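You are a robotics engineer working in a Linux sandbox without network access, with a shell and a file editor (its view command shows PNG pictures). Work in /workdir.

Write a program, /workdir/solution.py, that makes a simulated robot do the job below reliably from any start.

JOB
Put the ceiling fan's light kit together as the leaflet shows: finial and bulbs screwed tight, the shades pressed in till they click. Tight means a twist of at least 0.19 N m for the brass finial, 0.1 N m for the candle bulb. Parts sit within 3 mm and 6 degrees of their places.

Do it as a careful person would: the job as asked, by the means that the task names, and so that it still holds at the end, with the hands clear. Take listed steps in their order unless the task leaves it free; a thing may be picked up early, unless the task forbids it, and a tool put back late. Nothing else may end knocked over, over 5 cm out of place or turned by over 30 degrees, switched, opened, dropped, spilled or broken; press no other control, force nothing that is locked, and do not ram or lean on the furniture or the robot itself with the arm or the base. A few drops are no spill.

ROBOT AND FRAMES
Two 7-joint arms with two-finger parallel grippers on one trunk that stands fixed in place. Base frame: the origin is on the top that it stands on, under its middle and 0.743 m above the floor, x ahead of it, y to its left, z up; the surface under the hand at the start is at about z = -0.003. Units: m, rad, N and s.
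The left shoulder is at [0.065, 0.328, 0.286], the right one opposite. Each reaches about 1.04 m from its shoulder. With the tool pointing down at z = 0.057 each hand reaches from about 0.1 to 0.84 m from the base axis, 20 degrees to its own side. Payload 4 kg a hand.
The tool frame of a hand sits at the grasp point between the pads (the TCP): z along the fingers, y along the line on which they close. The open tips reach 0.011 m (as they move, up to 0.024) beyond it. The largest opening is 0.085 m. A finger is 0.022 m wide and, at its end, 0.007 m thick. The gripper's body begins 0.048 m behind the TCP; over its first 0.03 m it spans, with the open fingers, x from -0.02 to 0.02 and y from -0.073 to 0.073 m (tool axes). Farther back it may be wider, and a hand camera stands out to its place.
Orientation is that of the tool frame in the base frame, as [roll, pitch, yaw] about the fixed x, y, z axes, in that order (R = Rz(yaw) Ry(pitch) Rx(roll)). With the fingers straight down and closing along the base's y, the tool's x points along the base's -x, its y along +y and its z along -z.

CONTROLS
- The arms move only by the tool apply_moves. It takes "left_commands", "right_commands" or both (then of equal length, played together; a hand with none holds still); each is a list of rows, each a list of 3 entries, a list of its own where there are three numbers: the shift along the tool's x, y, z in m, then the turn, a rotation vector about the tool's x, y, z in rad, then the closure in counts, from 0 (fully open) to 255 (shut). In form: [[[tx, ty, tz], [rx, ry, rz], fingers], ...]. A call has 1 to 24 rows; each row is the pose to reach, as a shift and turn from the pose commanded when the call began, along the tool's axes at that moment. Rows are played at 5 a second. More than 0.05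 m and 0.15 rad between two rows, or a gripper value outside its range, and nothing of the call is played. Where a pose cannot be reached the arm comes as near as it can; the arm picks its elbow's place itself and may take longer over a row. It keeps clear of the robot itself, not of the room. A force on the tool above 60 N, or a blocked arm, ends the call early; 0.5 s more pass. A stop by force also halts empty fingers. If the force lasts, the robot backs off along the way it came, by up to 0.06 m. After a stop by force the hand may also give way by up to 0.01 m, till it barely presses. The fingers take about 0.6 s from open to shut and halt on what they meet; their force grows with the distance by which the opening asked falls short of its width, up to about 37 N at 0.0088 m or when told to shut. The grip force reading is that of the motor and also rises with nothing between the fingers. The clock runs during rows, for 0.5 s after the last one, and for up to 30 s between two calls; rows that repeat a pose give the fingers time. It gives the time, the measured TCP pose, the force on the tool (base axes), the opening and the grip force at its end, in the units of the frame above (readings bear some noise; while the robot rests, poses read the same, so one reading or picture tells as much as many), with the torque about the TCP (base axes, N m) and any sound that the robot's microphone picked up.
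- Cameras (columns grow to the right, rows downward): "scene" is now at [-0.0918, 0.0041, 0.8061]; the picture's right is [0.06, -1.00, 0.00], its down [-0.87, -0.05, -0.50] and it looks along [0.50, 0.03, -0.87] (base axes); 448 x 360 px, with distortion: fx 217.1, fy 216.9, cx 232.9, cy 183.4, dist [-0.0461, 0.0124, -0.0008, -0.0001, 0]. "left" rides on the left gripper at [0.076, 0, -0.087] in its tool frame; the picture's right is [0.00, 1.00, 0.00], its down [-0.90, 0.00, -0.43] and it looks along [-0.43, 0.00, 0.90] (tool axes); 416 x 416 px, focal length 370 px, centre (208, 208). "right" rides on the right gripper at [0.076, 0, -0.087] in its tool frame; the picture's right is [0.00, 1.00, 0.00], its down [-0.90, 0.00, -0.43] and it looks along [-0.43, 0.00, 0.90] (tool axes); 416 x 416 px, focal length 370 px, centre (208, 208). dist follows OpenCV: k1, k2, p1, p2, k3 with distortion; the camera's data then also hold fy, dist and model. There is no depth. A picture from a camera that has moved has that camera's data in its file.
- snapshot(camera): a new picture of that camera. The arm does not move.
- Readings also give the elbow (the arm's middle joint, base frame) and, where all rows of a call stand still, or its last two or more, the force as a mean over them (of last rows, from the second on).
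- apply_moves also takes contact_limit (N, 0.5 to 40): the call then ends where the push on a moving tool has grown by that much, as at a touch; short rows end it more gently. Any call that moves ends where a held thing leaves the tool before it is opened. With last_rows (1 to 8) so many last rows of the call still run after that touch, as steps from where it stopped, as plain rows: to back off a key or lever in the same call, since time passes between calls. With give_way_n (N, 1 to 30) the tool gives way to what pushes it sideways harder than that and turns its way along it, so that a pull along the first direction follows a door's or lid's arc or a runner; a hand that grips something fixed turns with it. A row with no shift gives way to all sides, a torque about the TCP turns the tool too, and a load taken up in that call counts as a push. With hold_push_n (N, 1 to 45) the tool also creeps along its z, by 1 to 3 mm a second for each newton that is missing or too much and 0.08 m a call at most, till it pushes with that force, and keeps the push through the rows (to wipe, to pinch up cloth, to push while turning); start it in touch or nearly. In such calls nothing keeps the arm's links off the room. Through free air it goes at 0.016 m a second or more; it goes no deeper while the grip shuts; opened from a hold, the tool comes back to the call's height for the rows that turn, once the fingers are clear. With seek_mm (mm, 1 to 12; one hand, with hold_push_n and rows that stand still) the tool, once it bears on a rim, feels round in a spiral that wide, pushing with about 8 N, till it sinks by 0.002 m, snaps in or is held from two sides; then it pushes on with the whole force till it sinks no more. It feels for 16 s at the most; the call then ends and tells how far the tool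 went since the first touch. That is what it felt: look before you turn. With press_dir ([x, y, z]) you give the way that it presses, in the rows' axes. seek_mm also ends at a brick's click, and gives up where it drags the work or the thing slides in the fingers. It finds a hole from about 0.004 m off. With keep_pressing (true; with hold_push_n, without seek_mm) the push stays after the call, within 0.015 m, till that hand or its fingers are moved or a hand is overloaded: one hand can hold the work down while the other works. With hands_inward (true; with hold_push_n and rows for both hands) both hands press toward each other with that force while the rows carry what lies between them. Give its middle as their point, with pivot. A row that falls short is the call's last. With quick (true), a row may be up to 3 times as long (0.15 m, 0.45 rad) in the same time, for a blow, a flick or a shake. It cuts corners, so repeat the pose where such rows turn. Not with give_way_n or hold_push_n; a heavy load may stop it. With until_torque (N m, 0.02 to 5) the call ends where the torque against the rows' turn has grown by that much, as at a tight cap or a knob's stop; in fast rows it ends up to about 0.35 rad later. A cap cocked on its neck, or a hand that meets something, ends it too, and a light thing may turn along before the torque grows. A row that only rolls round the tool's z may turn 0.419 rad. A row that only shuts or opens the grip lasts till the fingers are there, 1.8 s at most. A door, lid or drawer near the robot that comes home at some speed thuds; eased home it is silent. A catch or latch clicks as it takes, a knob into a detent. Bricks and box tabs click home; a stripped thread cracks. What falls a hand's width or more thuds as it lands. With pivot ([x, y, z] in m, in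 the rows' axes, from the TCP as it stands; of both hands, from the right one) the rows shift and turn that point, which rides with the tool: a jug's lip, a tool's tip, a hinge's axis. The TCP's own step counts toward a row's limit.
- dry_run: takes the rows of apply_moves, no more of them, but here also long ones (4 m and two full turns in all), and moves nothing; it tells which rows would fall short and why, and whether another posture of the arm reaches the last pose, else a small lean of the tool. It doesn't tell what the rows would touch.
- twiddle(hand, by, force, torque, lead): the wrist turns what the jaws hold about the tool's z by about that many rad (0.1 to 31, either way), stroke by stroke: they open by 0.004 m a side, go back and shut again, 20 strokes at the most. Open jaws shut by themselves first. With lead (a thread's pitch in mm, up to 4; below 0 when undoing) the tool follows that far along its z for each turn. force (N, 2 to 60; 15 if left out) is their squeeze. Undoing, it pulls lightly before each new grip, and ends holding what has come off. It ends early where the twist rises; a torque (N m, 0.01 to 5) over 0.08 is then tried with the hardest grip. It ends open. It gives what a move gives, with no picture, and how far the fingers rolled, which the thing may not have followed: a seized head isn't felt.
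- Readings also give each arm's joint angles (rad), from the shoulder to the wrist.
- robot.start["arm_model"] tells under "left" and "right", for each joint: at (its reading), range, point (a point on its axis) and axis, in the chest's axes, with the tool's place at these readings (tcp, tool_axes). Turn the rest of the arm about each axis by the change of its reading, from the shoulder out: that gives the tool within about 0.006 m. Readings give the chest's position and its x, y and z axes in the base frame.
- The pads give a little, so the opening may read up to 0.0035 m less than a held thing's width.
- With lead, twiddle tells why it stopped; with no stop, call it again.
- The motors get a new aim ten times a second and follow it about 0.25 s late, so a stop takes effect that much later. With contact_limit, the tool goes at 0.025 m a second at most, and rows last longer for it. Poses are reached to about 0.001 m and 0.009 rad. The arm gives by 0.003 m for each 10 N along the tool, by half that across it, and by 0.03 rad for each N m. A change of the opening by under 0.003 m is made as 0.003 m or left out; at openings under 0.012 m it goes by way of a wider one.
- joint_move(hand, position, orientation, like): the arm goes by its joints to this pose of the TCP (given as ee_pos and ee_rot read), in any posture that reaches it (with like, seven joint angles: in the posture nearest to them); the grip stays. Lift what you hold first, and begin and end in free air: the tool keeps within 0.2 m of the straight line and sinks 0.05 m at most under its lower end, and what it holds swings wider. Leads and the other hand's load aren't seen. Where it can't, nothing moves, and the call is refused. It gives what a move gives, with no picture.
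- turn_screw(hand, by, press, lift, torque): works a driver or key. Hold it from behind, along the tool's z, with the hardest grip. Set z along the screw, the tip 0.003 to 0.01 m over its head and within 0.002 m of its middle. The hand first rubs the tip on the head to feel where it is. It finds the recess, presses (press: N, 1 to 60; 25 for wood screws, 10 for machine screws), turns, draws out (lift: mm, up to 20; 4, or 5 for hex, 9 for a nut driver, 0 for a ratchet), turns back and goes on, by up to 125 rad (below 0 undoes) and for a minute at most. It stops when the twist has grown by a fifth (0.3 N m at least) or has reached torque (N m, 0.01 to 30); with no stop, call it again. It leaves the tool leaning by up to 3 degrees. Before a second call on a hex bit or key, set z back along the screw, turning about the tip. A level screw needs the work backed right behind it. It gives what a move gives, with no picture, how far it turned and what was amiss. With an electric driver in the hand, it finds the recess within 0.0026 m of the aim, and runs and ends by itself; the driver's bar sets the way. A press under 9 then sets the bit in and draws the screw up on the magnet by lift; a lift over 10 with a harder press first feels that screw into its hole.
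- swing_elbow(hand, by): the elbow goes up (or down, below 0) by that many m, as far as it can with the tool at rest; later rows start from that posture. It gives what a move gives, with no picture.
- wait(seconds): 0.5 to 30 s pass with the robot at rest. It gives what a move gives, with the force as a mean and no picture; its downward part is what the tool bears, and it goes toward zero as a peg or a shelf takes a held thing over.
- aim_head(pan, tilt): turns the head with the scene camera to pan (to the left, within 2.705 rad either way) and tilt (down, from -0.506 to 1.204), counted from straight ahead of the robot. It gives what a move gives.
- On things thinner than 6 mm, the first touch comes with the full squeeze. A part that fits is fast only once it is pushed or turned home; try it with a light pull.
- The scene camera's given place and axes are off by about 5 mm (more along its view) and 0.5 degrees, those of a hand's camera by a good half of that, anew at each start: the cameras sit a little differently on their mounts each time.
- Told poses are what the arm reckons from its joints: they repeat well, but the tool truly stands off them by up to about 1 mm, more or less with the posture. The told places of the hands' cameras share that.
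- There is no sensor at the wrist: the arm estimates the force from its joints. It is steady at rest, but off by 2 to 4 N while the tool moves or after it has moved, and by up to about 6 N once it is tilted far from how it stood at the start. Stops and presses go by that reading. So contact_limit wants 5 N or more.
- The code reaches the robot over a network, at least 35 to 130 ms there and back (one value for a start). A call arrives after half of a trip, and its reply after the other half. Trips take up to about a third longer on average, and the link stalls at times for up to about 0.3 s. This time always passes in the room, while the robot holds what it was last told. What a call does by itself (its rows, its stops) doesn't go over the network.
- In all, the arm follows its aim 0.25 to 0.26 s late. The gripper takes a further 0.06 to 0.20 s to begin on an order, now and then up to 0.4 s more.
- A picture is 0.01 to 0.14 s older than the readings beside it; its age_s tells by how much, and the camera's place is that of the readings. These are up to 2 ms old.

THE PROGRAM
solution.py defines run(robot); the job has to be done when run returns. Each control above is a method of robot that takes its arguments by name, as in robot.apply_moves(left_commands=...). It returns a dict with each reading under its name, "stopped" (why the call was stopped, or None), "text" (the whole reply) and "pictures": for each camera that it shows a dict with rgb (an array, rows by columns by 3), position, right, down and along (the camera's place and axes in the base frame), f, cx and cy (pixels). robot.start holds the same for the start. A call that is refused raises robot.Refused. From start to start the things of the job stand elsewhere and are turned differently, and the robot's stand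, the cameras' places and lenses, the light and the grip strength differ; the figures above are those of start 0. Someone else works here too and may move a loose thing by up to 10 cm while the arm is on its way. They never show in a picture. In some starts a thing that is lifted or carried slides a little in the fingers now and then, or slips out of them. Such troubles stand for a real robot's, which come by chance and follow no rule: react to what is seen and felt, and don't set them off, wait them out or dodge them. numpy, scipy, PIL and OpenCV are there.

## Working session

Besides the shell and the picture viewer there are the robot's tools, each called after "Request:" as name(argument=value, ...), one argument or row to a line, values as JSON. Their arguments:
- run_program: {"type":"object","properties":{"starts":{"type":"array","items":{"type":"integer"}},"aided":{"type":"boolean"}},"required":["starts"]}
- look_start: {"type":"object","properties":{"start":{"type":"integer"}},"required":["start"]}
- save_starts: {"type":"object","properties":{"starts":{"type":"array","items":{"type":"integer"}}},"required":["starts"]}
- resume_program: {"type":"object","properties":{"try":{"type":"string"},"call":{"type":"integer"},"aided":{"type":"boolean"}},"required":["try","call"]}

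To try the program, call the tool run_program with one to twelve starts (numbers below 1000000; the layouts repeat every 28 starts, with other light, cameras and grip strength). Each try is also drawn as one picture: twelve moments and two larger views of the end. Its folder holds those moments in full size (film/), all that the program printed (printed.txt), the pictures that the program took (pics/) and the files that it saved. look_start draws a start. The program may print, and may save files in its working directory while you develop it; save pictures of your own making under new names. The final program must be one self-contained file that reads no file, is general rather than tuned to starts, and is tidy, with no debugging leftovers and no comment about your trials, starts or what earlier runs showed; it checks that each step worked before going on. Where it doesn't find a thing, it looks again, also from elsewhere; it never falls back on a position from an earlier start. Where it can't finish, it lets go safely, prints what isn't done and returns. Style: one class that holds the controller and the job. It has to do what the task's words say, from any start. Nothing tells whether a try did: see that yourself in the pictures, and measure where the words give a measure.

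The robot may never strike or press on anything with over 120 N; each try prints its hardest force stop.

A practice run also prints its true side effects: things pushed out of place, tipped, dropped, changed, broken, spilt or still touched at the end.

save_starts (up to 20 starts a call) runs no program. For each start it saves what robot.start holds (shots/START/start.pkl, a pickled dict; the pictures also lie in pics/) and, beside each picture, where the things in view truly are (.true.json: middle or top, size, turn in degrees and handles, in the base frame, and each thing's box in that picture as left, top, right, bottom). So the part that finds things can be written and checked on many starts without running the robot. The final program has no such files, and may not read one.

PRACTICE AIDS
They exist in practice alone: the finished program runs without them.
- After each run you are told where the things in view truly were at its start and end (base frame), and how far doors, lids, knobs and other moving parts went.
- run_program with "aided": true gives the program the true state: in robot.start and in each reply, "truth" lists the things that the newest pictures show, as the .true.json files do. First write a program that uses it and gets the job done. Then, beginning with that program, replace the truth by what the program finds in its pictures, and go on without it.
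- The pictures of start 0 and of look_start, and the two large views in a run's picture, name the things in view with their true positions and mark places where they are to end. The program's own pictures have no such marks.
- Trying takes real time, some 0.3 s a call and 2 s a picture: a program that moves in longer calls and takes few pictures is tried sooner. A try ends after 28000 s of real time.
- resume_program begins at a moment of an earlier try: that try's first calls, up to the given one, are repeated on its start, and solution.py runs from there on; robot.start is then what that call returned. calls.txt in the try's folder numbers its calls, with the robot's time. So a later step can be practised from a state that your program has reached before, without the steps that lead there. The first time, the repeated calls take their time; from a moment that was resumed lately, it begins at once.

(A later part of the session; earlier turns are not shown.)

```bash
cd /workdir && cat dev/hooks.py dev/build.sh dev/sub.py dev/off.py tmp/sv.py tmp/tr.py
```

```text
# ---------------------------------------------------------------- DEV HOOKS
import pickle, time, copy, traceback
np.set_printoptions(precision=4, suppress=True, linewidth=200)
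_T = open('trace.txt', 'w'); _V = open('views.pkl', 'wb'); _D = [0]; _N = [0]; _TR = [None]; _C0 = time.process_time()
def _log(k, *a):
    print('%6.1f %5.0f ' % (k.now['t'], time.process_time() - _C0) + ' ' * _D[0] + ' '.join(str(x) for x in a), file=_T, flush=True)
def _fmt(k, x):
    if isinstance(x, Record):
        if hasattr(x, 'kind'):
            m = k.middle(x); e = ''
            c = [np.array(t['centre']) - m for t in (_TR[0] or []) if t['name'].endswith(x.kind)]
            if c: e = ' err' + str(np.round(min(c, key=np.linalg.norm) * 1e3, 1))
            return '<%s %s %s %.2f%s>' % (x.kind, m, np.round(x.R[:, 2 if x.kind in SECTION else 0], 2), x.score, e)
        if hasattr(x, 'rgb'): return 'v%d' % x.n
        if hasattr(x, 'direct'):
            if not hasattr(x, 'hand'): return 'noplan'
            R = x.part.R @ x.held.R.T
            return 'plan(%.1f %s direct=%s z=%s lean=%.0f)' % (x.worth, x.hand, x.direct, np.round(R[:, 2], 2), np.degrees(np.arccos(-x.held.R[2, 2])))
        return 'rec'
    if isinstance(x, (list, tuple)): return '[' + ' '.join(_fmt(k, y) for y in x) + ']' if len(x) < 5 else '[..]'
    if isinstance(x, np.ndarray): return str(x) if x.size <= 7 else '.'
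    if isinstance(x, float): return '%.4f' % x
    return str(x)[:90]
def _wrap(name, post=None, pre=False):
    f = getattr(LightKit, name)
    def g(k, *a, **kw):
        if pre: _log(k, '>' + name, *[_fmt(k, x) for x in a]); _D[0] += 1
        try: r = f(k, *a, **kw)
        except Exception as e:
            _log(k, '!' + name, repr(e)[:300]); raise
        finally: _D[0] -= pre
        if post: post(k, r, *a, **kw)
        elif not pre or r is not None: _log(k, name, *[_fmt(k, x) for x in a], '->', _fmt(k, r))
        return r
    setattr(LightKit, name, g)
def _state(k): return {n: v for n, v in vars(k).items() if n not in ('robot', 'now')}, {n: v for n, v in k.now.items() if n != 'pictures'}
class _Spy:
    def __init__(s, r): s.r = r; s.n = 0
    def __getattr__(s, n):
        f = getattr(s.r, n)
        if n in ('start', 'Refused'): return f
        def g(**kw):
            s.n += 1; s.last = f(**kw); return s.last
        return g
def _snap(k, v, hand):
    v.n = _N[0]; _N[0] += 1; r = k.robot.last; _TR[0] = r.get('truth')
    pickle.dump(dict(n=v.n, hand=hand, pic=r['pictures'][hand], balls=v.balls, truth=r.get('truth'), state=_state(k)), _V); _V.flush()
    _log(k, 'snap', hand, 'v%d' % v.n, np.round(v.at, 3), np.round(v.axes[:, 2], 2))
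def _call(k, r, control, **kw):
    h = kw.get('hand') or ('left' if 'left_commands' in kw else 'right'); n = k.now
    e = ' dq %.2f' % np.abs(k.joints(h) - kw['like']).max() + ' q' + str(np.round(k.joints(h), 2)) if 'like' in kw else ' F%s M%s w%s rows%d' % (n[h + '_ft_force'], n[h + '_moment'][2], n[h + '_gripper_width'], len(kw.get(h + '_commands', [])))
    _log(k, '#%d' % k.robot.n, control[:5], h[0], n[h + '_ee_pos'], e, (r or '')[:110], n.get('heard') or '')
def _move(k, r, hand, p, R, **kw):
    e = k.pose(hand)[0] - p
    if np.linalg.norm(e) > 0.0008: _log(k, '   off', np.round(e * 1e3, 1))
_wrap('snap', _snap); _wrap('call', _call); _wrap('move', _move)
_find = LightKit.find; _refit = LightKit.refit
_wrap('refit', lambda k, r, t, views, *a: _log(k, 'refit', _fmt(k, t), _fmt(k, views), r))
_refit2 = LightKit.refit
def _quiet(k, *a):
    LightKit.refit = _refit
    try: return _find(k, *a)
    finally: LightKit.refit = _refit2
LightKit.find = _quiet
_wrap('find', lambda k, r, kind, *a: [_log(k, 'found', _fmt(k, t)) for t in r[:6]] or _log(k, 'found no', kind))
for _n in ('plan', 'gauge', 'has_dropped', 'measure_load'): _wrap(_n)
for _n in ('fetch', 'set_in', 'screw', 'press', 'put_down', 'take_stock', 'get_ready', 'search', 'hold_fitter', 'withdraw', 'let_go'): _wrap(_n, pre=True)
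_step = LightKit.next_step
def _next(k):
    pickle.dump(_state(k)[0], open('state%d.pkl' % k.robot.n, 'wb')); _log(k, 'STEP at call', k.robot.n, 'scale %.3f table %.4f' % (k.scale, k.table))
    if len(k.done) >= STOP_AFTER: raise SystemExit
    return _step(k)
LightKit.next_step = _next
_stock = LightKit.take_stock; _S = [0]
def _st(k):
    _S[0] += 1
    if _S[0] > MAX_SETBACKS: raise SystemExit
    return _stock(k)
LightKit.take_stock = _st
def run(robot):
    robot = _Spy(robot)
    if RESUME:
        k = LightKit.__new__(LightKit); vars(k).update(pickle.load(open(RESUME, 'rb'))); k.robot, k.now = robot, robot.start
        robot.n = int(RESUME.split('state')[-1][:-4])
        if 'left_ee_pos' not in k.now: k.now = robot.wait(seconds=0.5)
        LightKit.get_ready = lambda k: None
    else: k = LightKit(robot)
    try: k.assemble()
    except SystemExit: print('stopped early')
    except Exception: print(traceback.format_exc()[-900:]); _log(k, traceback.format_exc())
    print('t', k.now['t'], 'cpu %.0f' % (time.process_time() - _C0), 'calls', robot.n, 'pics', _N[0], 'undone', k.undone())
#!/bin/bash
# usage: build.sh [final | STOP_AFTER MAX_SETBACKS [RESUME]]
cd /workdir; cat src/*.py > solution.py
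if [ "$1" != final ]; then printf '\n\nSTOP_AFTER, MAX_SETBACKS, RESUME = %s, %s, "%s"\n' ${1:-99} ${2:-99} "${3:+/workdir/$3}" >> solution.py; cat dev/hooks.py >> solution.py; fi
python3 -m py_compile solution.py && wc -l solution.py
def sub(f,a,b,n=1):
    f='/workdir/src/'+{'a':'a_head','b':'b_arm','c':'c_see','d':'d_find','e':'e_job'}[f]+'.py' if len(f)==1 else f
    s=open(f).read(); assert a in s,(f,a); open(f,'w').write(s.replace(a,b) if n==0 else s.replace(a,b,n))
def redef(f,name,text):
    """replace a whole method"""
    import re
    f='/workdir/src/'+{'a':'a_head','b':'b_arm','c':'c_see','d':'d_find','e':'e_job'}[f]+'.py'
    s=open(f).read(); a=s.index('    def %s('%name); m=re.search(r'\n\n(    def |    @|    # ---|\ndef )',s[a:]); b=a+m.start()+1 if m else len(s)
    open(f,'w').write(s[:a]+text.strip('\n')+'\n'+s[b:] if text else s[:a]+s[b+1:])
"""offline helpers"""
import pickle,json,glob,time,sys,os
os.environ['OMP_NUM_THREADS']='1'; os.environ['OPENBLAS_NUM_THREADS']='1'
sys.path.insert(0,'/workdir/tmp')
from mont import mont
_src=''.join(open(f).read() for f in sorted(glob.glob('/workdir/src/*.py'))); open('/workdir/tmp/all.py','w').write(_src)
exec(compile(_src,'/workdir/tmp/all.py','exec'))
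cv2.setNumThreads(1)
np.set_printoptions(precision=4,suppress=True,linewidth=170)
STARTS=[0,1,2,4,5,6,7,8,9,10,12,13]
def truth(st): return json.load(open(f'/workdir/shots/{st}/pics/000_scene.true.json'))['things']
def bare():
    k=LightKit.__new__(LightKit); k.scale=1.0; k.mounted={}; k.mount={c:np.zeros(6) for c in ('left','right','scene')}; k.table=0.0; k.loose=[]; k.fitter=None; k.leaflet=None
    return k
def dev(k,v):
    if 'tool' in v:
        b=hand_balls(v.get('width',0.085)); b[:,:3]=b[:,:3]@v['tool'][1].T+v['tool'][0]
    else: b=np.zeros((0,4))
    w=k.develop(v['cam'],v,b); w.tag=v['tag']; w.raw=v['rgb']; w.truth=v.get('truth'); return w
def load(st,run='008'):
    k=bare(); T=truth(st); k.scale=T[0]['size'][0]/0.185; k.table=T[0]['foot_top_z'][0]
    k.fitter=k.thing('fitter',np.r_[T[0]['centre'][:2],k.table],turn(UP*np.radians(T[0]['yaw']+45)))
    return k,[dev(k,v) for v in pickle.load(open(f'/workdir/runs/{run}_start{st}/views.pkl','rb'))],T
def draw(k,view,things,z=2,crop=None,size=None,label=''):
    im=cv2.resize(view.raw[...,::-1],None,fx=z,fy=z,interpolation=cv2.INTER_CUBIC)
    for t in things:
        _,px,_=k.contour(t,view,things,3)
        for u in (px+0.5)*z-0.5: cv2.circle(im,(int(round(u[0])),int(round(u[1]))),1 if z>=2 else 0,{'bulb':(0,0,255),'holder':(0,255,0)}.get(t.kind,(255,0,0)),-1)
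    if crop is not None:
        c=(k.project(view,crop[0])+0.5)*z; r=int(crop[1]*view.f/np.linalg.norm(view.at-crop[0])*z)
        im=cv2.getRectSubPix(im,(2*r,2*r),(float(c[0]),float(c[1])))
    if size: im=cv2.resize(im,(size,size),interpolation=cv2.INTER_AREA)
    cv2.putText(im,label,(2,14),0,0.5,(255,255,0),2)
    return im
FLAT=[0.01,0.01,0.01,0,0,0.1]
def stream(f):
    out=[]; f=open(f,'rb')
    while True:
        try: out.append(pickle.load(f))
        except Exception: return out
def rundir(r,st=None): return glob.glob(f'/workdir/runs/{int(r):03d}_start{"*" if st is None else st}')[0]
def revive(rec):
    import copy
    k=LightKit.__new__(LightKit); vars(k).update(copy.deepcopy(rec['state'][0])); k.now=rec['state'][1]; return k
def view(rec):
    k=revive(rec); k.robot=Record(snapshot=lambda camera:{'pictures':{camera:rec['pic']}}); v=k.snap(rec['hand']); v.raw=rec['pic']['rgb']; v.truth=rec['truth']; v.n=rec['n']; return v
# sv.py RUN START cols zoom n1 n2 ... : views with the beliefs held at the NEXT snapshot (suffix 'b' = before, 'r' = raw)
exec(open('/workdir/dev/off.py').read())
S=stream(rundir(sys.argv[1],sys.argv[2])+'/views.pkl'); ims=[]
for a in sys.argv[5:]:
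    n=int(a.rstrip('br')); v=view(S[n]); k=revive(S[n if a[-1]=='b' else min(n+1,len(S)-1)]); k.now=S[n]['state'][1]
    T=[] if a[-1]=='r' else [t for t in k.things() if t.kind not in('mast','column')]+[k.load(h) for h in HANDS if k.held[h]]
    ims.append(draw(k,v,T,float(sys.argv[4]),label=f'v{n} {v.hand}'))
cv2.imwrite('/workdir/tmp/v.png',mont(ims,int(sys.argv[3])))
# tr.py RUN START name : truth changes over the views
exec(open('/workdir/dev/off.py').read())
last=None
for r in stream(rundir(sys.argv[1],sys.argv[2])+'/views.pkl'):
    x=[(t['centre'],t['yaw'],t.get('tilt')) for t in r['truth'] or [] if t['name'].endswith(sys.argv[3])]
    if x: print('v%d t=%.0f'%(r['n'],r['state'][1]['t']),x if x!=last else '',end='\n' if x!=last else '; '); last=x
```

```bash
cd /workdir && for s in 0 3 7; do echo "=== $s"; grep -n '!' runs/027_start$s/trace.txt | cut -c1-260; done; grep -n -B14 "can not go on" runs/027_start0/trace.txt | cut -c1-200 | head -40
```

```text
=== 0
371: 578.7    56  !call Refused('it found no way there; nothing moved')
373: 581.5    56  !call Refused('it found no way there; nothing moved')
375: 583.2    56  !call Refused('it found no way there; nothing moved')
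377: 584.5    56  !call Refused('it found no way there; nothing moved')
378: 584.5    56  !set_in RuntimeError('the left arm can not go on: it found no way there; nothing moved')
451: 698.0    61  !call Refused('row 1 steps farther than a row can; nothing moved')
452: 698.0    61  !screw Refused('row 1 steps farther than a row can; nothing moved')
547: 825.7    65  !call Refused('it found no way there; nothing moved')
888:1320.0    85  !screw RuntimeError('the bulb is not tight')
=== 3
99: 160.9    27  !set_in RuntimeError('there is no clear way for the left arm')
168: 272.5    38   !call Refused('it found no way there; nothing moved')
170: 275.6    38   !call Refused('it found no way there; nothing moved')
171: 275.6    38   !call Refused('it found no way there; nothing moved')
172: 275.6    38   !call Refused('it found no way there; nothing moved')
173: 275.6    38   !search RuntimeError('the right arm can not go on: it found no way there; nothing moved')
174: 275.6    38  !fetch RuntimeError('the right arm can not go on: it found no way there; nothing moved')
451: 704.1    55  !call Refused('it found no way there; nothing moved')
456: 716.6    55  !set_in RuntimeError('the fitter is not where it was')
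=== 7
282: 483.8    33  !call Refused('it found no way there; nothing moved')
287: 496.6    33  !set_in RuntimeError('the fitter is not where it was')
305: 525.8    34  !set_in RuntimeError('the fitter is not where it was')
323: 549.2    35  !set_in RuntimeError('the fitter is not where it was')
364- 566.7    54  #215 joint r [0.4949, 0.0756, 0.2055]  dq 0.02 q[ 0.74  0.76 -0.02  1.05  0.01  1.33  2.4 ]  
365- 566.7    54  snap right v48 [0.419 0.075 0.292] [ 0.42  0.01 -0.91]
366- 566.7    54  refit <fitter [0.4344 0.0115 0.0481] [0.7  0.72 0.  ] 0.79 err[  0.6  -0.5 -11.1]> [v48] True
367- 568.1    54  #217 apply r [0.4957, 0.0759, 0.1256]  F[0.4, -0.8, -2.2] M0.21 w0.0292 rows3  
368- 572.3    55  #218 joint l [0.5789, 0.1671, 0.1848]  dq 0.02 q[-0.09  0.94 -0.02  1.12 -0.71  1.58  0.47]  
369- 572.3    55  snap left v49 [0.679 0.206 0.23 ] [-0.69 -0.5  -0.52]
370- 578.7    56  #220 joint l [0.53, 0.4959, 0.3792]  dq 0.04 q[0.07 0.2  0.02 1.64 0.74 1.12 0.01]  
371- 578.7    56  !call Refused('it found no way there; nothing moved')
372- 581.5    56  #222 joint l [0.3454, 0.3241, 0.3766]  dq 0.03 q[ 0.49 -0.05 -0.02  1.79  0.45  1.53  0.67]  
373- 581.5    56  !call Refused('it found no way there; nothing moved')
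374- 583.2    56  #224 joint l [0.2327, 0.2946, 0.3801]  dq 0.03 q[ 0.69 -0.18 -0.04  1.87  0.3   1.73  1.02]  
375- 583.2    56  !call Refused('it found no way there; nothing moved')
376- 584.5    56  #226 joint l [0.1774, 0.2963, 0.3839]  dq 0.02 q[ 0.8  -0.25 -0.04  1.91  0.23  1.83  1.19]  
377- 584.5    56  !call Refused('it found no way there; nothing moved')
378: 584.5    56  !set_in RuntimeError('the left arm can not go on: it found no way there; nothing moved')
```

```bash
cd /workdir && ls runs/027_start0 | head -30; grep -n -i -B2 -A2 "refus" runs/027_start0/calls.txt | cut -c1-330 | head -60
```

```text
calls.txt
film
film.png
pics
printed.txt
solution.py
state103.pkl
state112.pkl
state145.pkl
state200.pkl
state236.pkl
state252.pkl
state293.pkl
state317.pkl
state349.pkl
state380.pkl
state412.pkl
state448.pkl
state46.pkl
state469.pkl
state505.pkl
trace.txt
views.pkl
```

```bash
cd /workdir && sed -n 218,230p runs/027_start0/calls.txt | cut -c1-400; echo; sed -n 160,175p runs/027_start3/trace.txt | cut -c1-200; echo; sed -n 540,552p runs/027_start0/trace.txt | cut -c1-200; echo;  sed -n 448,456p runs/027_start3/trace.txt | cut -c1-200; echo; sed -n 279,287p runs/027_start7/trace.txt | cut -c1-200
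```

```text
218 572.3 s joint_move
219 572.3 s snapshot
220 578.7 s joint_move
221 581.5 s joint_move
222 583.2 s joint_move
223 584.5 s joint_move
224 586.5 s apply_moves
225 590.7 s joint_move
226 594.6 s joint_move
227 598.1 s joint_move
228 598.1 s snapshot
229 606.0 s joint_move
230 606.0 s snapshot

 252.2    36 STEP at call 96 scale 0.982 table -0.0021
 252.2    36 >fetch finial
 252.2    36  >search [finial] [..]
 262.9    36   #97 joint r [0.2719, 0.205, 0.3399]  dq 0.05 q[ 0.99  0.34  0.05  1.52  2.53 -0.95 -2.39]  
 262.9    36   snap right v29 [0.3   0.22  0.451] [-0.22  0.16 -0.96]
 267.5    38   #99 joint r [0.3368, 0.2078, 0.7307]  dq 0.04 q[ 0.95  0.02  0.08  1.33  2.25 -0.59 -2.54]  
 270.0    38   #100 joint r [0.1403, 0.113, 1.0838]  dq 0.17 q[ 1.48 -0.11  0.07  1.03  2.25  0.02 -2.23]  
 272.5    38   #101 joint r [0.1385, -0.2517, 1.2634]  dq 0.08 q[ 1.89 -0.23 -0.    0.73  2.54  0.61 -2.29]  
 272.5    38   !call Refused('it found no way there; nothing moved')
 275.6    38   #103 joint r [-0.0699, 0.0829, 1.0926]  dq 0.05 q[ 2.   -0.12 -0.03  1.06  2.04  0.24 -2.35]  
 275.6    38   !call Refused('it found no way there; nothing moved')
 275.6    38   !call Refused('it found no way there; nothing moved')
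 275.6    38   !call Refused('it found no way there; nothing moved')
 275.6    38   !search RuntimeError('the right arm can not go on: it found no way there; nothing moved')
 275.6    38  !fetch RuntimeError('the right arm can not go on: it found no way there; nothing moved')
 275.6    38 >take_stock

 820.6    65  #327 apply r [0.2684, 0.0077, 0.0535]  F[0.4, 1.5, -0.7] M0.06 w0.0388 rows1  
 820.6    65     off [ 0.4 -0.6 -0.3]
 822.6    65  #328 apply r [0.255, 0.0236, 0.0312]  F[0.5, 2.3, -1.9] M0.26 w0.0388 rows7  
 823.9    65  #329 apply r [0.2551, 0.0236, 0.0314]  F[0.7, 2.3, -1.6] M0.29 w0.0296 rows2  
 825.7    65  #330 apply r [0.2555, 0.0242, 0.0913]  F[-1.0, 1.6, -2.5] M-0.11 w0.0296 rows6  
 825.7    65 fetch bulb -> right
 825.7    65 >set_in right
 825.7    65  !call Refused('it found no way there; nothing moved')
 830.7    65  #332 joint r [0.3203, 0.0488, 0.1441]  dq 0.03 q[ 0.46  0.61 -0.04  1.94  2.15 -0.92  0.74]  
 835.5    65  #333 joint r [0.3787, 0.0587, 0.2065]  dq 0.04 q[ 0.4   0.55 -0.04  1.79  2.19 -1.02  2.14]  
 835.5    65  snap right v70 [ 0.422 -0.048  0.213] [-0.36  0.87 -0.33]
 835.5    65  refit <fitter [0.4315 0.0104 0.0478] [0.72 0.69 0.  ] 0.75 err[  1.5  -0.4 -10.8]> [v70] True
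 836.8    65  #335 apply r [0.3766, 0.0578, 0.1259]  F[0.9, 1.8, -1.5] M-0.13 w0.0296 rows3  

 704.1    55  #271 apply r [0.2214, 0.1201, 0.0917]  F[-1.9, -0.6, -2.0] M-0.1 w0.0309 rows5  
 704.1    55 fetch bulb -> right
 704.1    55 >set_in right
 704.1    55  !call Refused('it found no way there; nothing moved')
 710.5    55  #273 joint r [0.3322, 0.0208, 0.1177]  dq 0.00 q[ 1.33  0.81  0.01  1.59  0.65  1.27 -0.7 ]  
 716.6    55  #274 joint r [0.4237, -0.0243, 0.2104]  dq 0.04 q[ 1.3   0.94  0.04  1.52  1.    1.64 -2.53]  
 716.6    55  snap right v61 [0.378 0.02  0.307] [ 0.54 -0.54 -0.65]
 716.6    55  refit <fitter [0.4674 0.0523 0.048 ] [0.38 0.93 0.  ] 0.71 err[-0.4 -1.3 -9. ]> [v61] False
 716.6    55  !set_in RuntimeError('the fitter is not where it was')

 483.8    33     off [-0.8 -0.3  0.4]
 483.8    33 fetch bulb -> right
 483.8    33 >set_in right
 483.8    33  !call Refused('it found no way there; nothing moved')
 490.3    33  #179 joint r [0.4646, 0.1739, 0.136]  dq 0.02 q[ 0.55  0.91 -0.05  1.25 -0.78  1.06  0.34]  
 496.6    33  #180 joint r [0.6007, 0.1693, 0.2188]  dq 0.01 q[ 0.48  0.86  0.    1.11 -0.88  0.96 -1.6 ]  
 496.6    33  snap right v38 [0.601 0.054 0.226] [-0.    0.94 -0.34]
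 496.6    33  refit <fitter [0.5277 0.1148 0.0423] [0.77 0.64 0.  ] 0.68 err[-0.7 -0.8 -8.3]> [v38] False
 496.6    33  !set_in RuntimeError('the fitter is not where it was')
```

View /workdir/runs/027_start0/film.png

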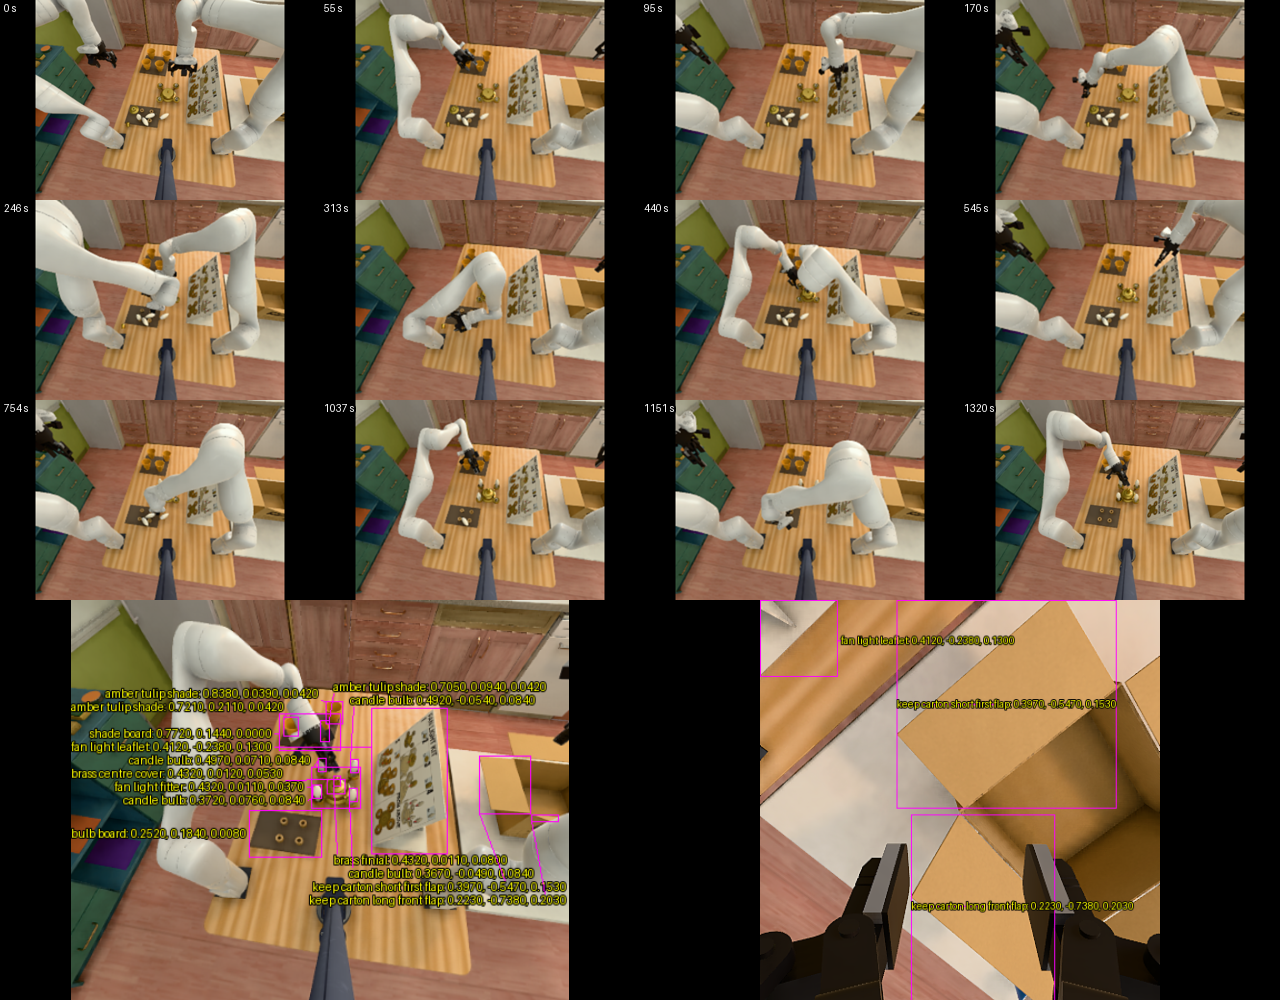

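```bash
cd /workdir && sed -n 40,160p runs/027_start3/trace.txt | grep -v '#[0-9]* joint' | cut -c1-190 | head -110
```

```text
  98.2    13   snap left v11 [-0.025  0.128  0.406] [ 0.47  0.16 -0.87]
  98.2    14   found <cover [0.2808 0.2911 0.0154] [ 0.02 -0.03  1.  ] 0.75 err[ 1.2 -0.1 -0.4]>
  98.2    15   found no shade
  98.2    18   found <bulb [0.0786 0.1868 0.015 ] [-0.69  0.73  0.01] 0.66 err[ 0.4 -0.8 -1. ]>
  98.2    18   found <bulb [0.2796 0.2267 0.0476] [0.04 0.01 1.  ] 0.64 err[ 1.4 -0.7 -0.6]>
  98.2    18   found <bulb [0.1401 0.0919 0.0198] [-0.96  0.03 -0.27] 0.62 err[ 2.9 -0.9 -5.8]>
  98.2    18   found <bulb [0.2265 0.117  0.021 ] [-0.89  0.45 -0.04] 0.61 err[ 2.5 -0.  -2. ]>
  98.2    18   found <holder [0.2094 0.2273 0.0111] [0. 0. 1.] 0.67>
  98.2    18   found <holder [0.2086 0.1542 0.0109] [0. 0. 1.] 0.66>
  98.2    18   found <holder [0.2813 0.1536 0.0109] [0. 0. 1.] 0.65>
  98.2    21   found <finial [0.1981 0.2911 0.021 ] [-0.01 -0.05  1.  ] 0.56 err[ 0.9 -0.1 -0. ]>
 115.4    21   snap left v12 [0.699 0.272 0.452] [ 0.21 -0.15 -0.96]
 119.4    21   snap left v13 [ 0.727 -0.025  0.405] [ 0.15  0.48 -0.87]
 119.4    23   found <shade [0.7531 0.205  0.0456] [-0.01  0.01  1.  ] 0.82 err[-0.1  0.  -0.6]>
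 119.4    23   found <shade [0.6901 0.0697 0.0454] [ 0. -0.  1.] 0.81 err[-0.1 -0.7 -0.4]>
 119.4    23   found <shade [0.8148 0.0553 0.0451] [-0.01 -0.    1.  ] 0.75 err[-0.8 -1.3 -0.1]>
 119.4    23   found <shade [0.8936 0.2207 0.0449] [-0. -0.  1.] 0.62 err[ 0.4 -0.7  0.1]>
 119.4    23   found no holder
 125.0    23 STEP at call 41 scale 0.982 table -0.0021
 125.0    23 >fetch cover
 125.0    23  plan <cover [0.2808 0.2911 0.0154] [ 0.02 -0.03  1.  ] 0.75 err[ 1.2 -0.1 -0.4]> -> plan(17.9 right direct=True z=[-0.02  0.03 -1.  ] lean=nan)
 130.3    23  snap right v14 [0.406 0.251 0.151] [-0.66  0.22 -0.72]
 135.5    24  snap right v15 [0.203 0.348 0.18 ] [ 0.4  -0.29 -0.87]
 135.5    24  refit <cover [0.2817 0.2912 0.0152] [ 0.03 -0.01  1.  ] 0.81 err[ 0.3 -0.2 -0.2]> [v14 v15] True
 135.5    24  refit <bulb [0.2817 0.2271 0.047 ] [ 0.01 -0.    1.  ] 0.65 err[-0.7 -1.1  0. ]> [v14 v15] True
 135.5    24  refit <finial [0.199  0.2916 0.0206] [-0.    0.01  1.  ] 0.72 err[-0.  -0.6  0.4]> [v14 v15] True
 135.5    24  found no holder
 135.5    24  refit <cover [0.2817 0.2911 0.0152] [ 0.03 -0.01  1.  ] 0.81 err[ 0.3 -0.1 -0.2]> [v14 v15] True
 135.5    24  plan <cover [0.2817 0.2911 0.0152] [ 0.03 -0.01  1.  ] 0.81 err[ 0.3 -0.1 -0.2]> -> plan(19.3 right direct=True z=[-0.03  0.01 -1.  ] lean=nan)
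 137.6    24  #48 apply r [0.2694, 0.2988, 0.0996]  F[-2.1, -0.2, -1.0] M-0.08 w0.0425 rows2  
 138.7    24  snap right v16 [0.232 0.345 0.183] [ 0.27 -0.3  -0.91]
 138.7    24  refit <cover [0.2816 0.2909 0.0146] [0.03 0.02 1.  ] 0.82 err[0.4 0.1 0.4]> [v14 v15 v16] True
 139.9    24  #51 apply r [0.2834, 0.2916, 0.0643]  F[-0.7, -0.1, 0.6] M0.04 w0.0425 rows2  
 141.9    24  #52 apply r [0.2821, 0.2914, 0.0328]  F[-1.8, 0.3, -1.4] M0.02 w0.0425 rows7  
 141.9    24     off [-0.1  0.1 -0.9]
 143.3    24  #53 apply r [0.2819, 0.2915, 0.0333]  F[-1.3, 0.2, -0.9] M0.0 w0.0333 rows2  
 144.9    24  #54 apply r [0.2824, 0.2911, 0.0933]  F[-0.7, 1.0, 0.2] M0.12 w0.0333 rows5  
 144.9    24 fetch cover -> right
 144.9    24 >set_in right
 148.6    24  snap right v17 [0.448 0.124 0.275] [ 0.11 -0.42 -0.9 ]
 148.6    25  refit <fitter [0.467  0.0488 0.0481] [0.35 0.94 0.  ] 0.79 err[-0.  -0.8 -9.1]> [v17] True
 150.1    25  #58 apply r [0.4663, 0.0504, 0.1257]  F[-0.3, -0.6, 0.3] M-0.02 w0.0333 rows3  
 150.1    25     off [-0.6  1.3  0.3]
 160.9    26  snap left v18 [ 0.259 -0.016  0.167] [ 0.91  0.3  -0.29]
 160.9    27  !set_in RuntimeError('there is no clear way for the left arm')
 160.9    27 >take_stock
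 160.9    27  >withdraw
 164.1    27   #63 apply r [0.4665, 0.0506, 0.1923]  F[-1.5, 0.6, -1.1] M-0.07 w0.0333 rows5  
 178.8    27  snap left v19 [0.396 0.144 0.492] [ 0.16 -0.21 -0.96]
 186.7    27  snap left v20 [ 0.398 -0.166  0.448] [ 0.15  0.48 -0.87]
 186.7    28  refit <fitter [0.4665 0.0486 0.0487] [0.35 0.94 0.  ] 0.67 err[ 0.5 -0.6 -9.7]> [v19 v20] True
 192.1    28 STEP at call 70 scale 0.982 table -0.0021
 192.1    28 >set_in right
 196.1    28  snap right v21 [0.446 0.124 0.276] [ 0.11 -0.41 -0.9 ]
 196.1    28  refit <fitter [0.4667 0.0488 0.0482] [0.35 0.94 0.  ] 0.79 err[ 0.3 -0.8 -9.2]> [v21] True
 197.6    28  #73 apply r [0.4663, 0.049, 0.1249]  F[-1.8, 0.0, -0.2] M-0.08 w0.032 rows3  
 205.7    29  snap left v22 [0.38  0.311 0.186] [ 0.3  -0.91 -0.29]
 218.0    32  snap left v23 [0.667 0.192 0.252] [-0.69 -0.5  -0.52]
 218.0    32  snap right v24 [0.448 0.123 0.212] [ 0.11 -0.41 -0.91]
 218.0    32  refit <fitter [0.4664 0.0486 0.0481] [0.35 0.94 0.  ] 0.66 err[ 0.6 -0.6 -9.1]> [v22 v23 v24] True
 218.0    33  refit <cover [0.4661 0.0493 0.1068] [-0.  0.  1.] 0.65 err[-0.1 -0.3  0.2]> [v22 v23 v24] True
 218.0    33  measure_load right [v22 v23 v24] -> <cover [0.4659 0.0493 0.1067] [-0. -0.  1.] 0.65 err[ 0.1 -0.3  0.3]>
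 220.3    33  #80 apply r [0.4669, 0.048, 0.1171]  F[-2.0, -0.9, 0.8] M-0.06 w0.032 rows1  
 221.1    33  #81 apply r [0.4671, 0.0483, 0.1139]  F[-0.9, -0.8, 1.1] M-0.04 w0.032 rows1  
 224.5    33  #82 apply r [0.4673, 0.0486, 0.0748]  F[-2.6, -0.9, 5.6] M0.0 w0.032 rows14  
 224.5    33     off [0.2 0.4 2.6]
 224.5    33  has_dropped <cover [0.4666 0.049  0.0562] [ 0. -0.  1.] 0.00 err[-0.6 -0.  50.8]> None -> True
 224.5    33  snap left v25 [0.667 0.193 0.252] [-0.69 -0.5  -0.52]
 224.5    33  refit <fitter [0.4665 0.0487 0.0478] [0.35 0.94 0.  ] 0.63 err[ 0.5 -0.7 -8.8]> [v25] True
 224.5    33  gauge <cover [0.4668 0.0483 0.0554] [0.01 0.   1.  ] 0.54 err[ 0.2 -0.3  0.6]> None [v25] -> True
 224.5    33  has_dropped <cover [0.4668 0.0483 0.0554] [0.01 0.   1.  ] 0.54 err[ 0.2 -0.3  0.6]> None -> True
 224.5    33  >let_go right 0.0422
 226.1    33   #84 apply r [0.4676, 0.0486, 0.0725]  F[-2.3, -1.3, 1.4] M0.03 w0.0428 rows2  
 227.4    33   #85 apply r [0.4676, 0.0488, 0.1325]  F[-0.1, 0.6, 0.5] M-0.02 w0.0428 rows4  
 227.4    33  snap left v26 [0.667 0.193 0.252] [-0.69 -0.5  -0.52]
 227.4    34  refit <fitter [0.4665 0.0487 0.0476] [0.34 0.94 0.  ] 0.64 err[ 0.5 -0.7 -8.6]> [v26] True
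 227.4    34  gauge <cover [0.4666 0.0486 0.0545] [ 0.01 -0.    1.  ] 0.52 err[1.4 0.4 1.5]> None [v26] -> True
 227.4    34  has_dropped <cover [0.4666 0.0486 0.0545] [ 0.01 -0.    1.  ] 0.52 err[1.4 0.4 1.5]> None -> True
 227.4    34 STEP at call 86 scale 0.982 table -0.0021
 227.4    34 STEP at call 86 scale 0.982 table -0.0021
 227.4    34 >fetch finial
 227.4    34  plan <finial [0.199  0.2916 0.0206] [-0.    0.01  1.  ] 0.72 err[-0.  -0.6  0.4]> -> plan(17.7 right direct=True z=[ 0.   -0.01 -1.  ] lean=0)
 238.1    34  #90 apply r [0.2697, 0.2657, 0.0718]  F[-3.4, -2.5, 1.6] M-0.31 w0.0853 rows2  
 238.1    34  snap right v27 [0.336 0.294 0.162] [-0.7   0.   -0.72]
 252.2    35  snap right v28 [0.155 0.162 0.161] [ 0.21  0.66 -0.72]
 252.2    35  refit <holder [0.2101 0.2274 0.0107] [0. 0. 1.] 0.76> [v27 v28] True
 252.2    35  refit <finial [0.199  0.2916 0.0206] [-0.    0.01  1.  ] 0.72 err[61.  -5.6  0.4]> [v27 v28] False
 252.2    35  found no holder
 252.2    36  found no finial
 252.2    36 STEP at call 96 scale 0.982 table -0.0021
```

```bash
cd /workdir && sed -n 436,452p runs/027_start0/trace.txt | cut -c1-220; echo ...; sed -n 850,888p runs/027_start0/trace.txt | cut -c1-220
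```

```text
 659.2    60   #261 apply l [0.3263, 0.4917, 0.4514]  F[1.3, -0.3, -0.2] M0.07 w0.0428 rows2  
 668.2    60   #262 joint l [0.4942, 0.0733, 0.1697]  dq 0.05 q[ 0.56  0.58  0.05  1.51 -0.04  1.04 -2.47]  
 668.2    60  hold_fitter 0 [0.4951 0.0741 0.11  ] 0.0430 -> left
 668.2    60  snap left v59 [0.465 0.145 0.257] [ 0.17 -0.4  -0.9 ]
 668.2    61  refit <fitter [0.4339 0.0109 0.0483] [0.7  0.72 0.  ] 0.68 err[  0.1   0.1 -11.3]> [v59] True
 669.5    61  #264 apply l [0.496, 0.0739, 0.1381]  F[0.6, -0.9, -0.1] M-0.07 w0.0428 rows2  
 671.2    61  #265 apply l [0.4954, 0.0737, 0.1096]  F[0.3, -0.3, 0.5] M0.1 w0.0428 rows6  
 677.0    61  #266 apply l [0.4958, 0.0748, 0.1084]  F[4.6, 0.3, 0.1] M-0.09 w0.0296 rows20  
 678.1    61  #267 apply l [0.4954, 0.0746, 0.1085]  F[1.2, -0.2, -0.1] M-0.19 w0.0432 rows2  
 682.7    61  #268 apply l [0.4952, 0.0734, 0.1077]  F[0.9, -0.4, -0.6] M-0.01 w0.0432 rows13  
 688.3    61  #269 apply l [0.4955, 0.0749, 0.106]  F[-0.8, -0.4, 0.2] M-0.25 w0.0296 rows20  
 689.5    61  #270 apply l [0.4953, 0.0739, 0.1057]  F[1.4, -0.2, 0.1] M-0.29 w0.0432 rows2  
 694.0    61  #271 apply l [0.4955, 0.0743, 0.1062]  F[0.4, -0.6, 0.3] M-0.05 w0.0432 rows13  
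 696.7    61  #272 apply l [0.4958, 0.0746, 0.1062]  F[0.4, -1.8, 0.9] M-0.16 w0.0296 rows24 stopped in row 10 (left hand): the torque grew by the amount asked; the commanded pose is now the measured one 
 698.0    61  #273 apply l [0.4951, 0.0747, 0.1063]  F[0.4, -2.0, 0.9] M-0.13 w0.0432 rows2  
 698.0    61  !call Refused('row 1 steps farther than a row can; nothing moved')
 698.0    61  !screw Refused('row 1 steps farther than a row can; nothing moved')
...
1256.9    84   snap left v105 [0.582 0.212 0.101] [-0.49 -0.81 -0.33]
1256.9    84   refit <fitter [0.4328 0.0123 0.0496] [0.73 0.68 0.  ] 0.50 err[ -0.8  -1.3 -12.6]> [v105] True
1258.1    84   #512 apply l [0.5118, 0.0967, 0.0716]  F[0.0, -0.8, 0.0] M-0.04 w0.0612 rows1  
1259.9    84   #513 apply l [0.5011, 0.0783, 0.0509]  F[-0.7, -0.4, -1.2] M0.06 w0.0612 rows6  
1261.5    84   #514 apply l [0.5007, 0.0783, 0.0508]  F[-1.0, -0.7, -1.5] M0.14 w0.0488 rows2  
1262.5    84   #515 apply r [0.3263, -0.4911, 0.4517]  F[-0.4, 0.8, -3.4] M0.09 w0.0432 rows2  
1267.6    85   #516 joint r [0.5001, -0.0822, 0.2848]  dq 0.01 q[0.56 0.24 0.   1.73 0.1  0.79 2.1 ]  
1269.4    85   #517 joint r [0.3642, -0.0462, 0.1717]  dq 0.05 q[ 0.71  0.41 -0.05  1.82  0.02  0.92  2.48]  
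1269.4    85  hold_fitter 2 [ 0.3651 -0.047   0.1118] 0.0430 -> right
1269.4    85  snap right v106 [ 0.288 -0.054  0.258] [ 0.42  0.05 -0.9 ]
1269.4    85  refit <fitter [0.4321 0.011  0.0484] [0.74 0.68 0.  ] 0.72 err[ -0.1   0.  -11.4]> [v106] True
1270.7    85  #519 apply r [0.3671, -0.048, 0.1384]  F[1.2, 1.6, -2.1] M0.1 w0.0432 rows2  
1270.7    85     off [-0.1  0.7  0.4]
1272.5    85  #520 apply r [0.3673, -0.0487, 0.1099]  F[0.7, 0.0, -0.6] M0.12 w0.0432 rows6  
1278.0    85  #521 apply r [0.3671, -0.0489, 0.1083]  F[-0.1, -0.8, -1.0] M0.26 w0.03 rows20  
1279.1    85  #522 apply r [0.3672, -0.0489, 0.1083]  F[0.1, 0.4, -1.3] M0.3 w0.0432 rows2  
1283.4    85  #523 apply r [0.3678, -0.0496, 0.1082]  F[0.7, 0.1, -2.0] M0.14 w0.0432 rows13  
1288.5    85  #524 apply r [0.3663, -0.0484, 0.1058]  F[0.8, -2.0, -1.7] M0.15 w0.0292 rows20  
1289.7    85  #525 apply r [0.3664, -0.048, 0.1061]  F[-1.1, 1.7, -2.4] M0.1 w0.0432 rows2  
1294.2    85  #526 apply r [0.3677, -0.0487, 0.106]  F[0.2, -0.3, -2.5] M0.17 w0.0432 rows13  
1297.1    85  #527 apply r [0.3665, -0.0479, 0.1059]  F[2.4, 0.4, -1.8] M-0.02 w0.0296 rows24 stopped in row 10 (right hand): the torque grew by the amount asked; the commanded pose is now the measured on 
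1298.5    85  #528 apply r [0.3665, -0.0479, 0.1058]  F[2.1, 0.6, -1.8] M0.03 w0.0432 rows2  
1299.5    85  #529 apply r [0.3672, -0.0486, 0.1038]  F[1.2, 1.7, -3.2] M0.19 w0.0432 rows2  
1301.6    85  #530 apply r [0.3661, -0.0487, 0.1046]  F[0.2, 1.6, -2.0] M0.09 w0.0296 rows24 stopped in row 6 (right hand): the torque grew by the amount asked; the commanded pose is now the measured one 
1301.6    85  >let_go right 0.0430
1303.0    85   #531 apply r [0.3663, -0.0485, 0.1044]  F[0.5, 1.7, -1.4] M0.24 w0.0432 rows2  
1304.3    85   #532 apply r [0.3657, -0.0486, 0.1647]  F[0.3, 0.5, -2.6] M0.08 w0.0432 rows4  
1304.3    85  >let_go left 0.0611
1305.5    85   #533 apply l [0.5014, 0.0772, 0.0508]  F[-0.1, -0.7, -1.0] M0.01 w0.0616 rows2  
1307.0    85   #534 apply l [0.5233, 0.1136, 0.0935]  F[0.1, -2.1, -2.2] M-0.01 w0.0616 rows5  
1310.2    85  #535 joint r [0.502, -0.1646, 0.3996]  dq 0.01 q[-0.31  0.3  -0.91  1.35  0.26  1.35  0.85]  
1313.2    85  #536 joint r [0.326, -0.4912, 0.4516]  dq 0.00 q[-0.55 -0.1   0.    1.5  -0.    1.6   1.35]  
1314.7    85  #537 joint l [0.5236, 0.112, 0.2141]  dq 0.02 q[ 0.04  0.8  -0.02  1.26 -0.66  1.53 -0.9 ]  
1318.8    85  #538 joint l [0.4201, 0.0235, 0.1618]  dq 0.01 q[ 0.27  0.84  0.    1.44 -0.7   1.45 -2.06]  
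1320.0    85  #539 apply l [0.4201, 0.0235, 0.1618]  F[1.7, -1.7, -1.4] M-0.3 w0.0852 rows2  
1320.0    85  snap left v107 [0.426 0.131 0.206] [-0.27 -0.81 -0.52]
1320.0    85  refit <fitter [0.4319 0.0101 0.0483] [0.74 0.67 0.  ] 0.63 err[  0.1   0.9 -11.3]> [v107] True
1320.0    85  gauge <bulb [ 0.3665 -0.0487  0.0863] [-0.01 -0.    1.  ] 0.65 err[ 0.5 -0.3 -2.3]> 2 [v107] -> True
1320.0    85  !screw RuntimeError('the bulb is not tight')
```

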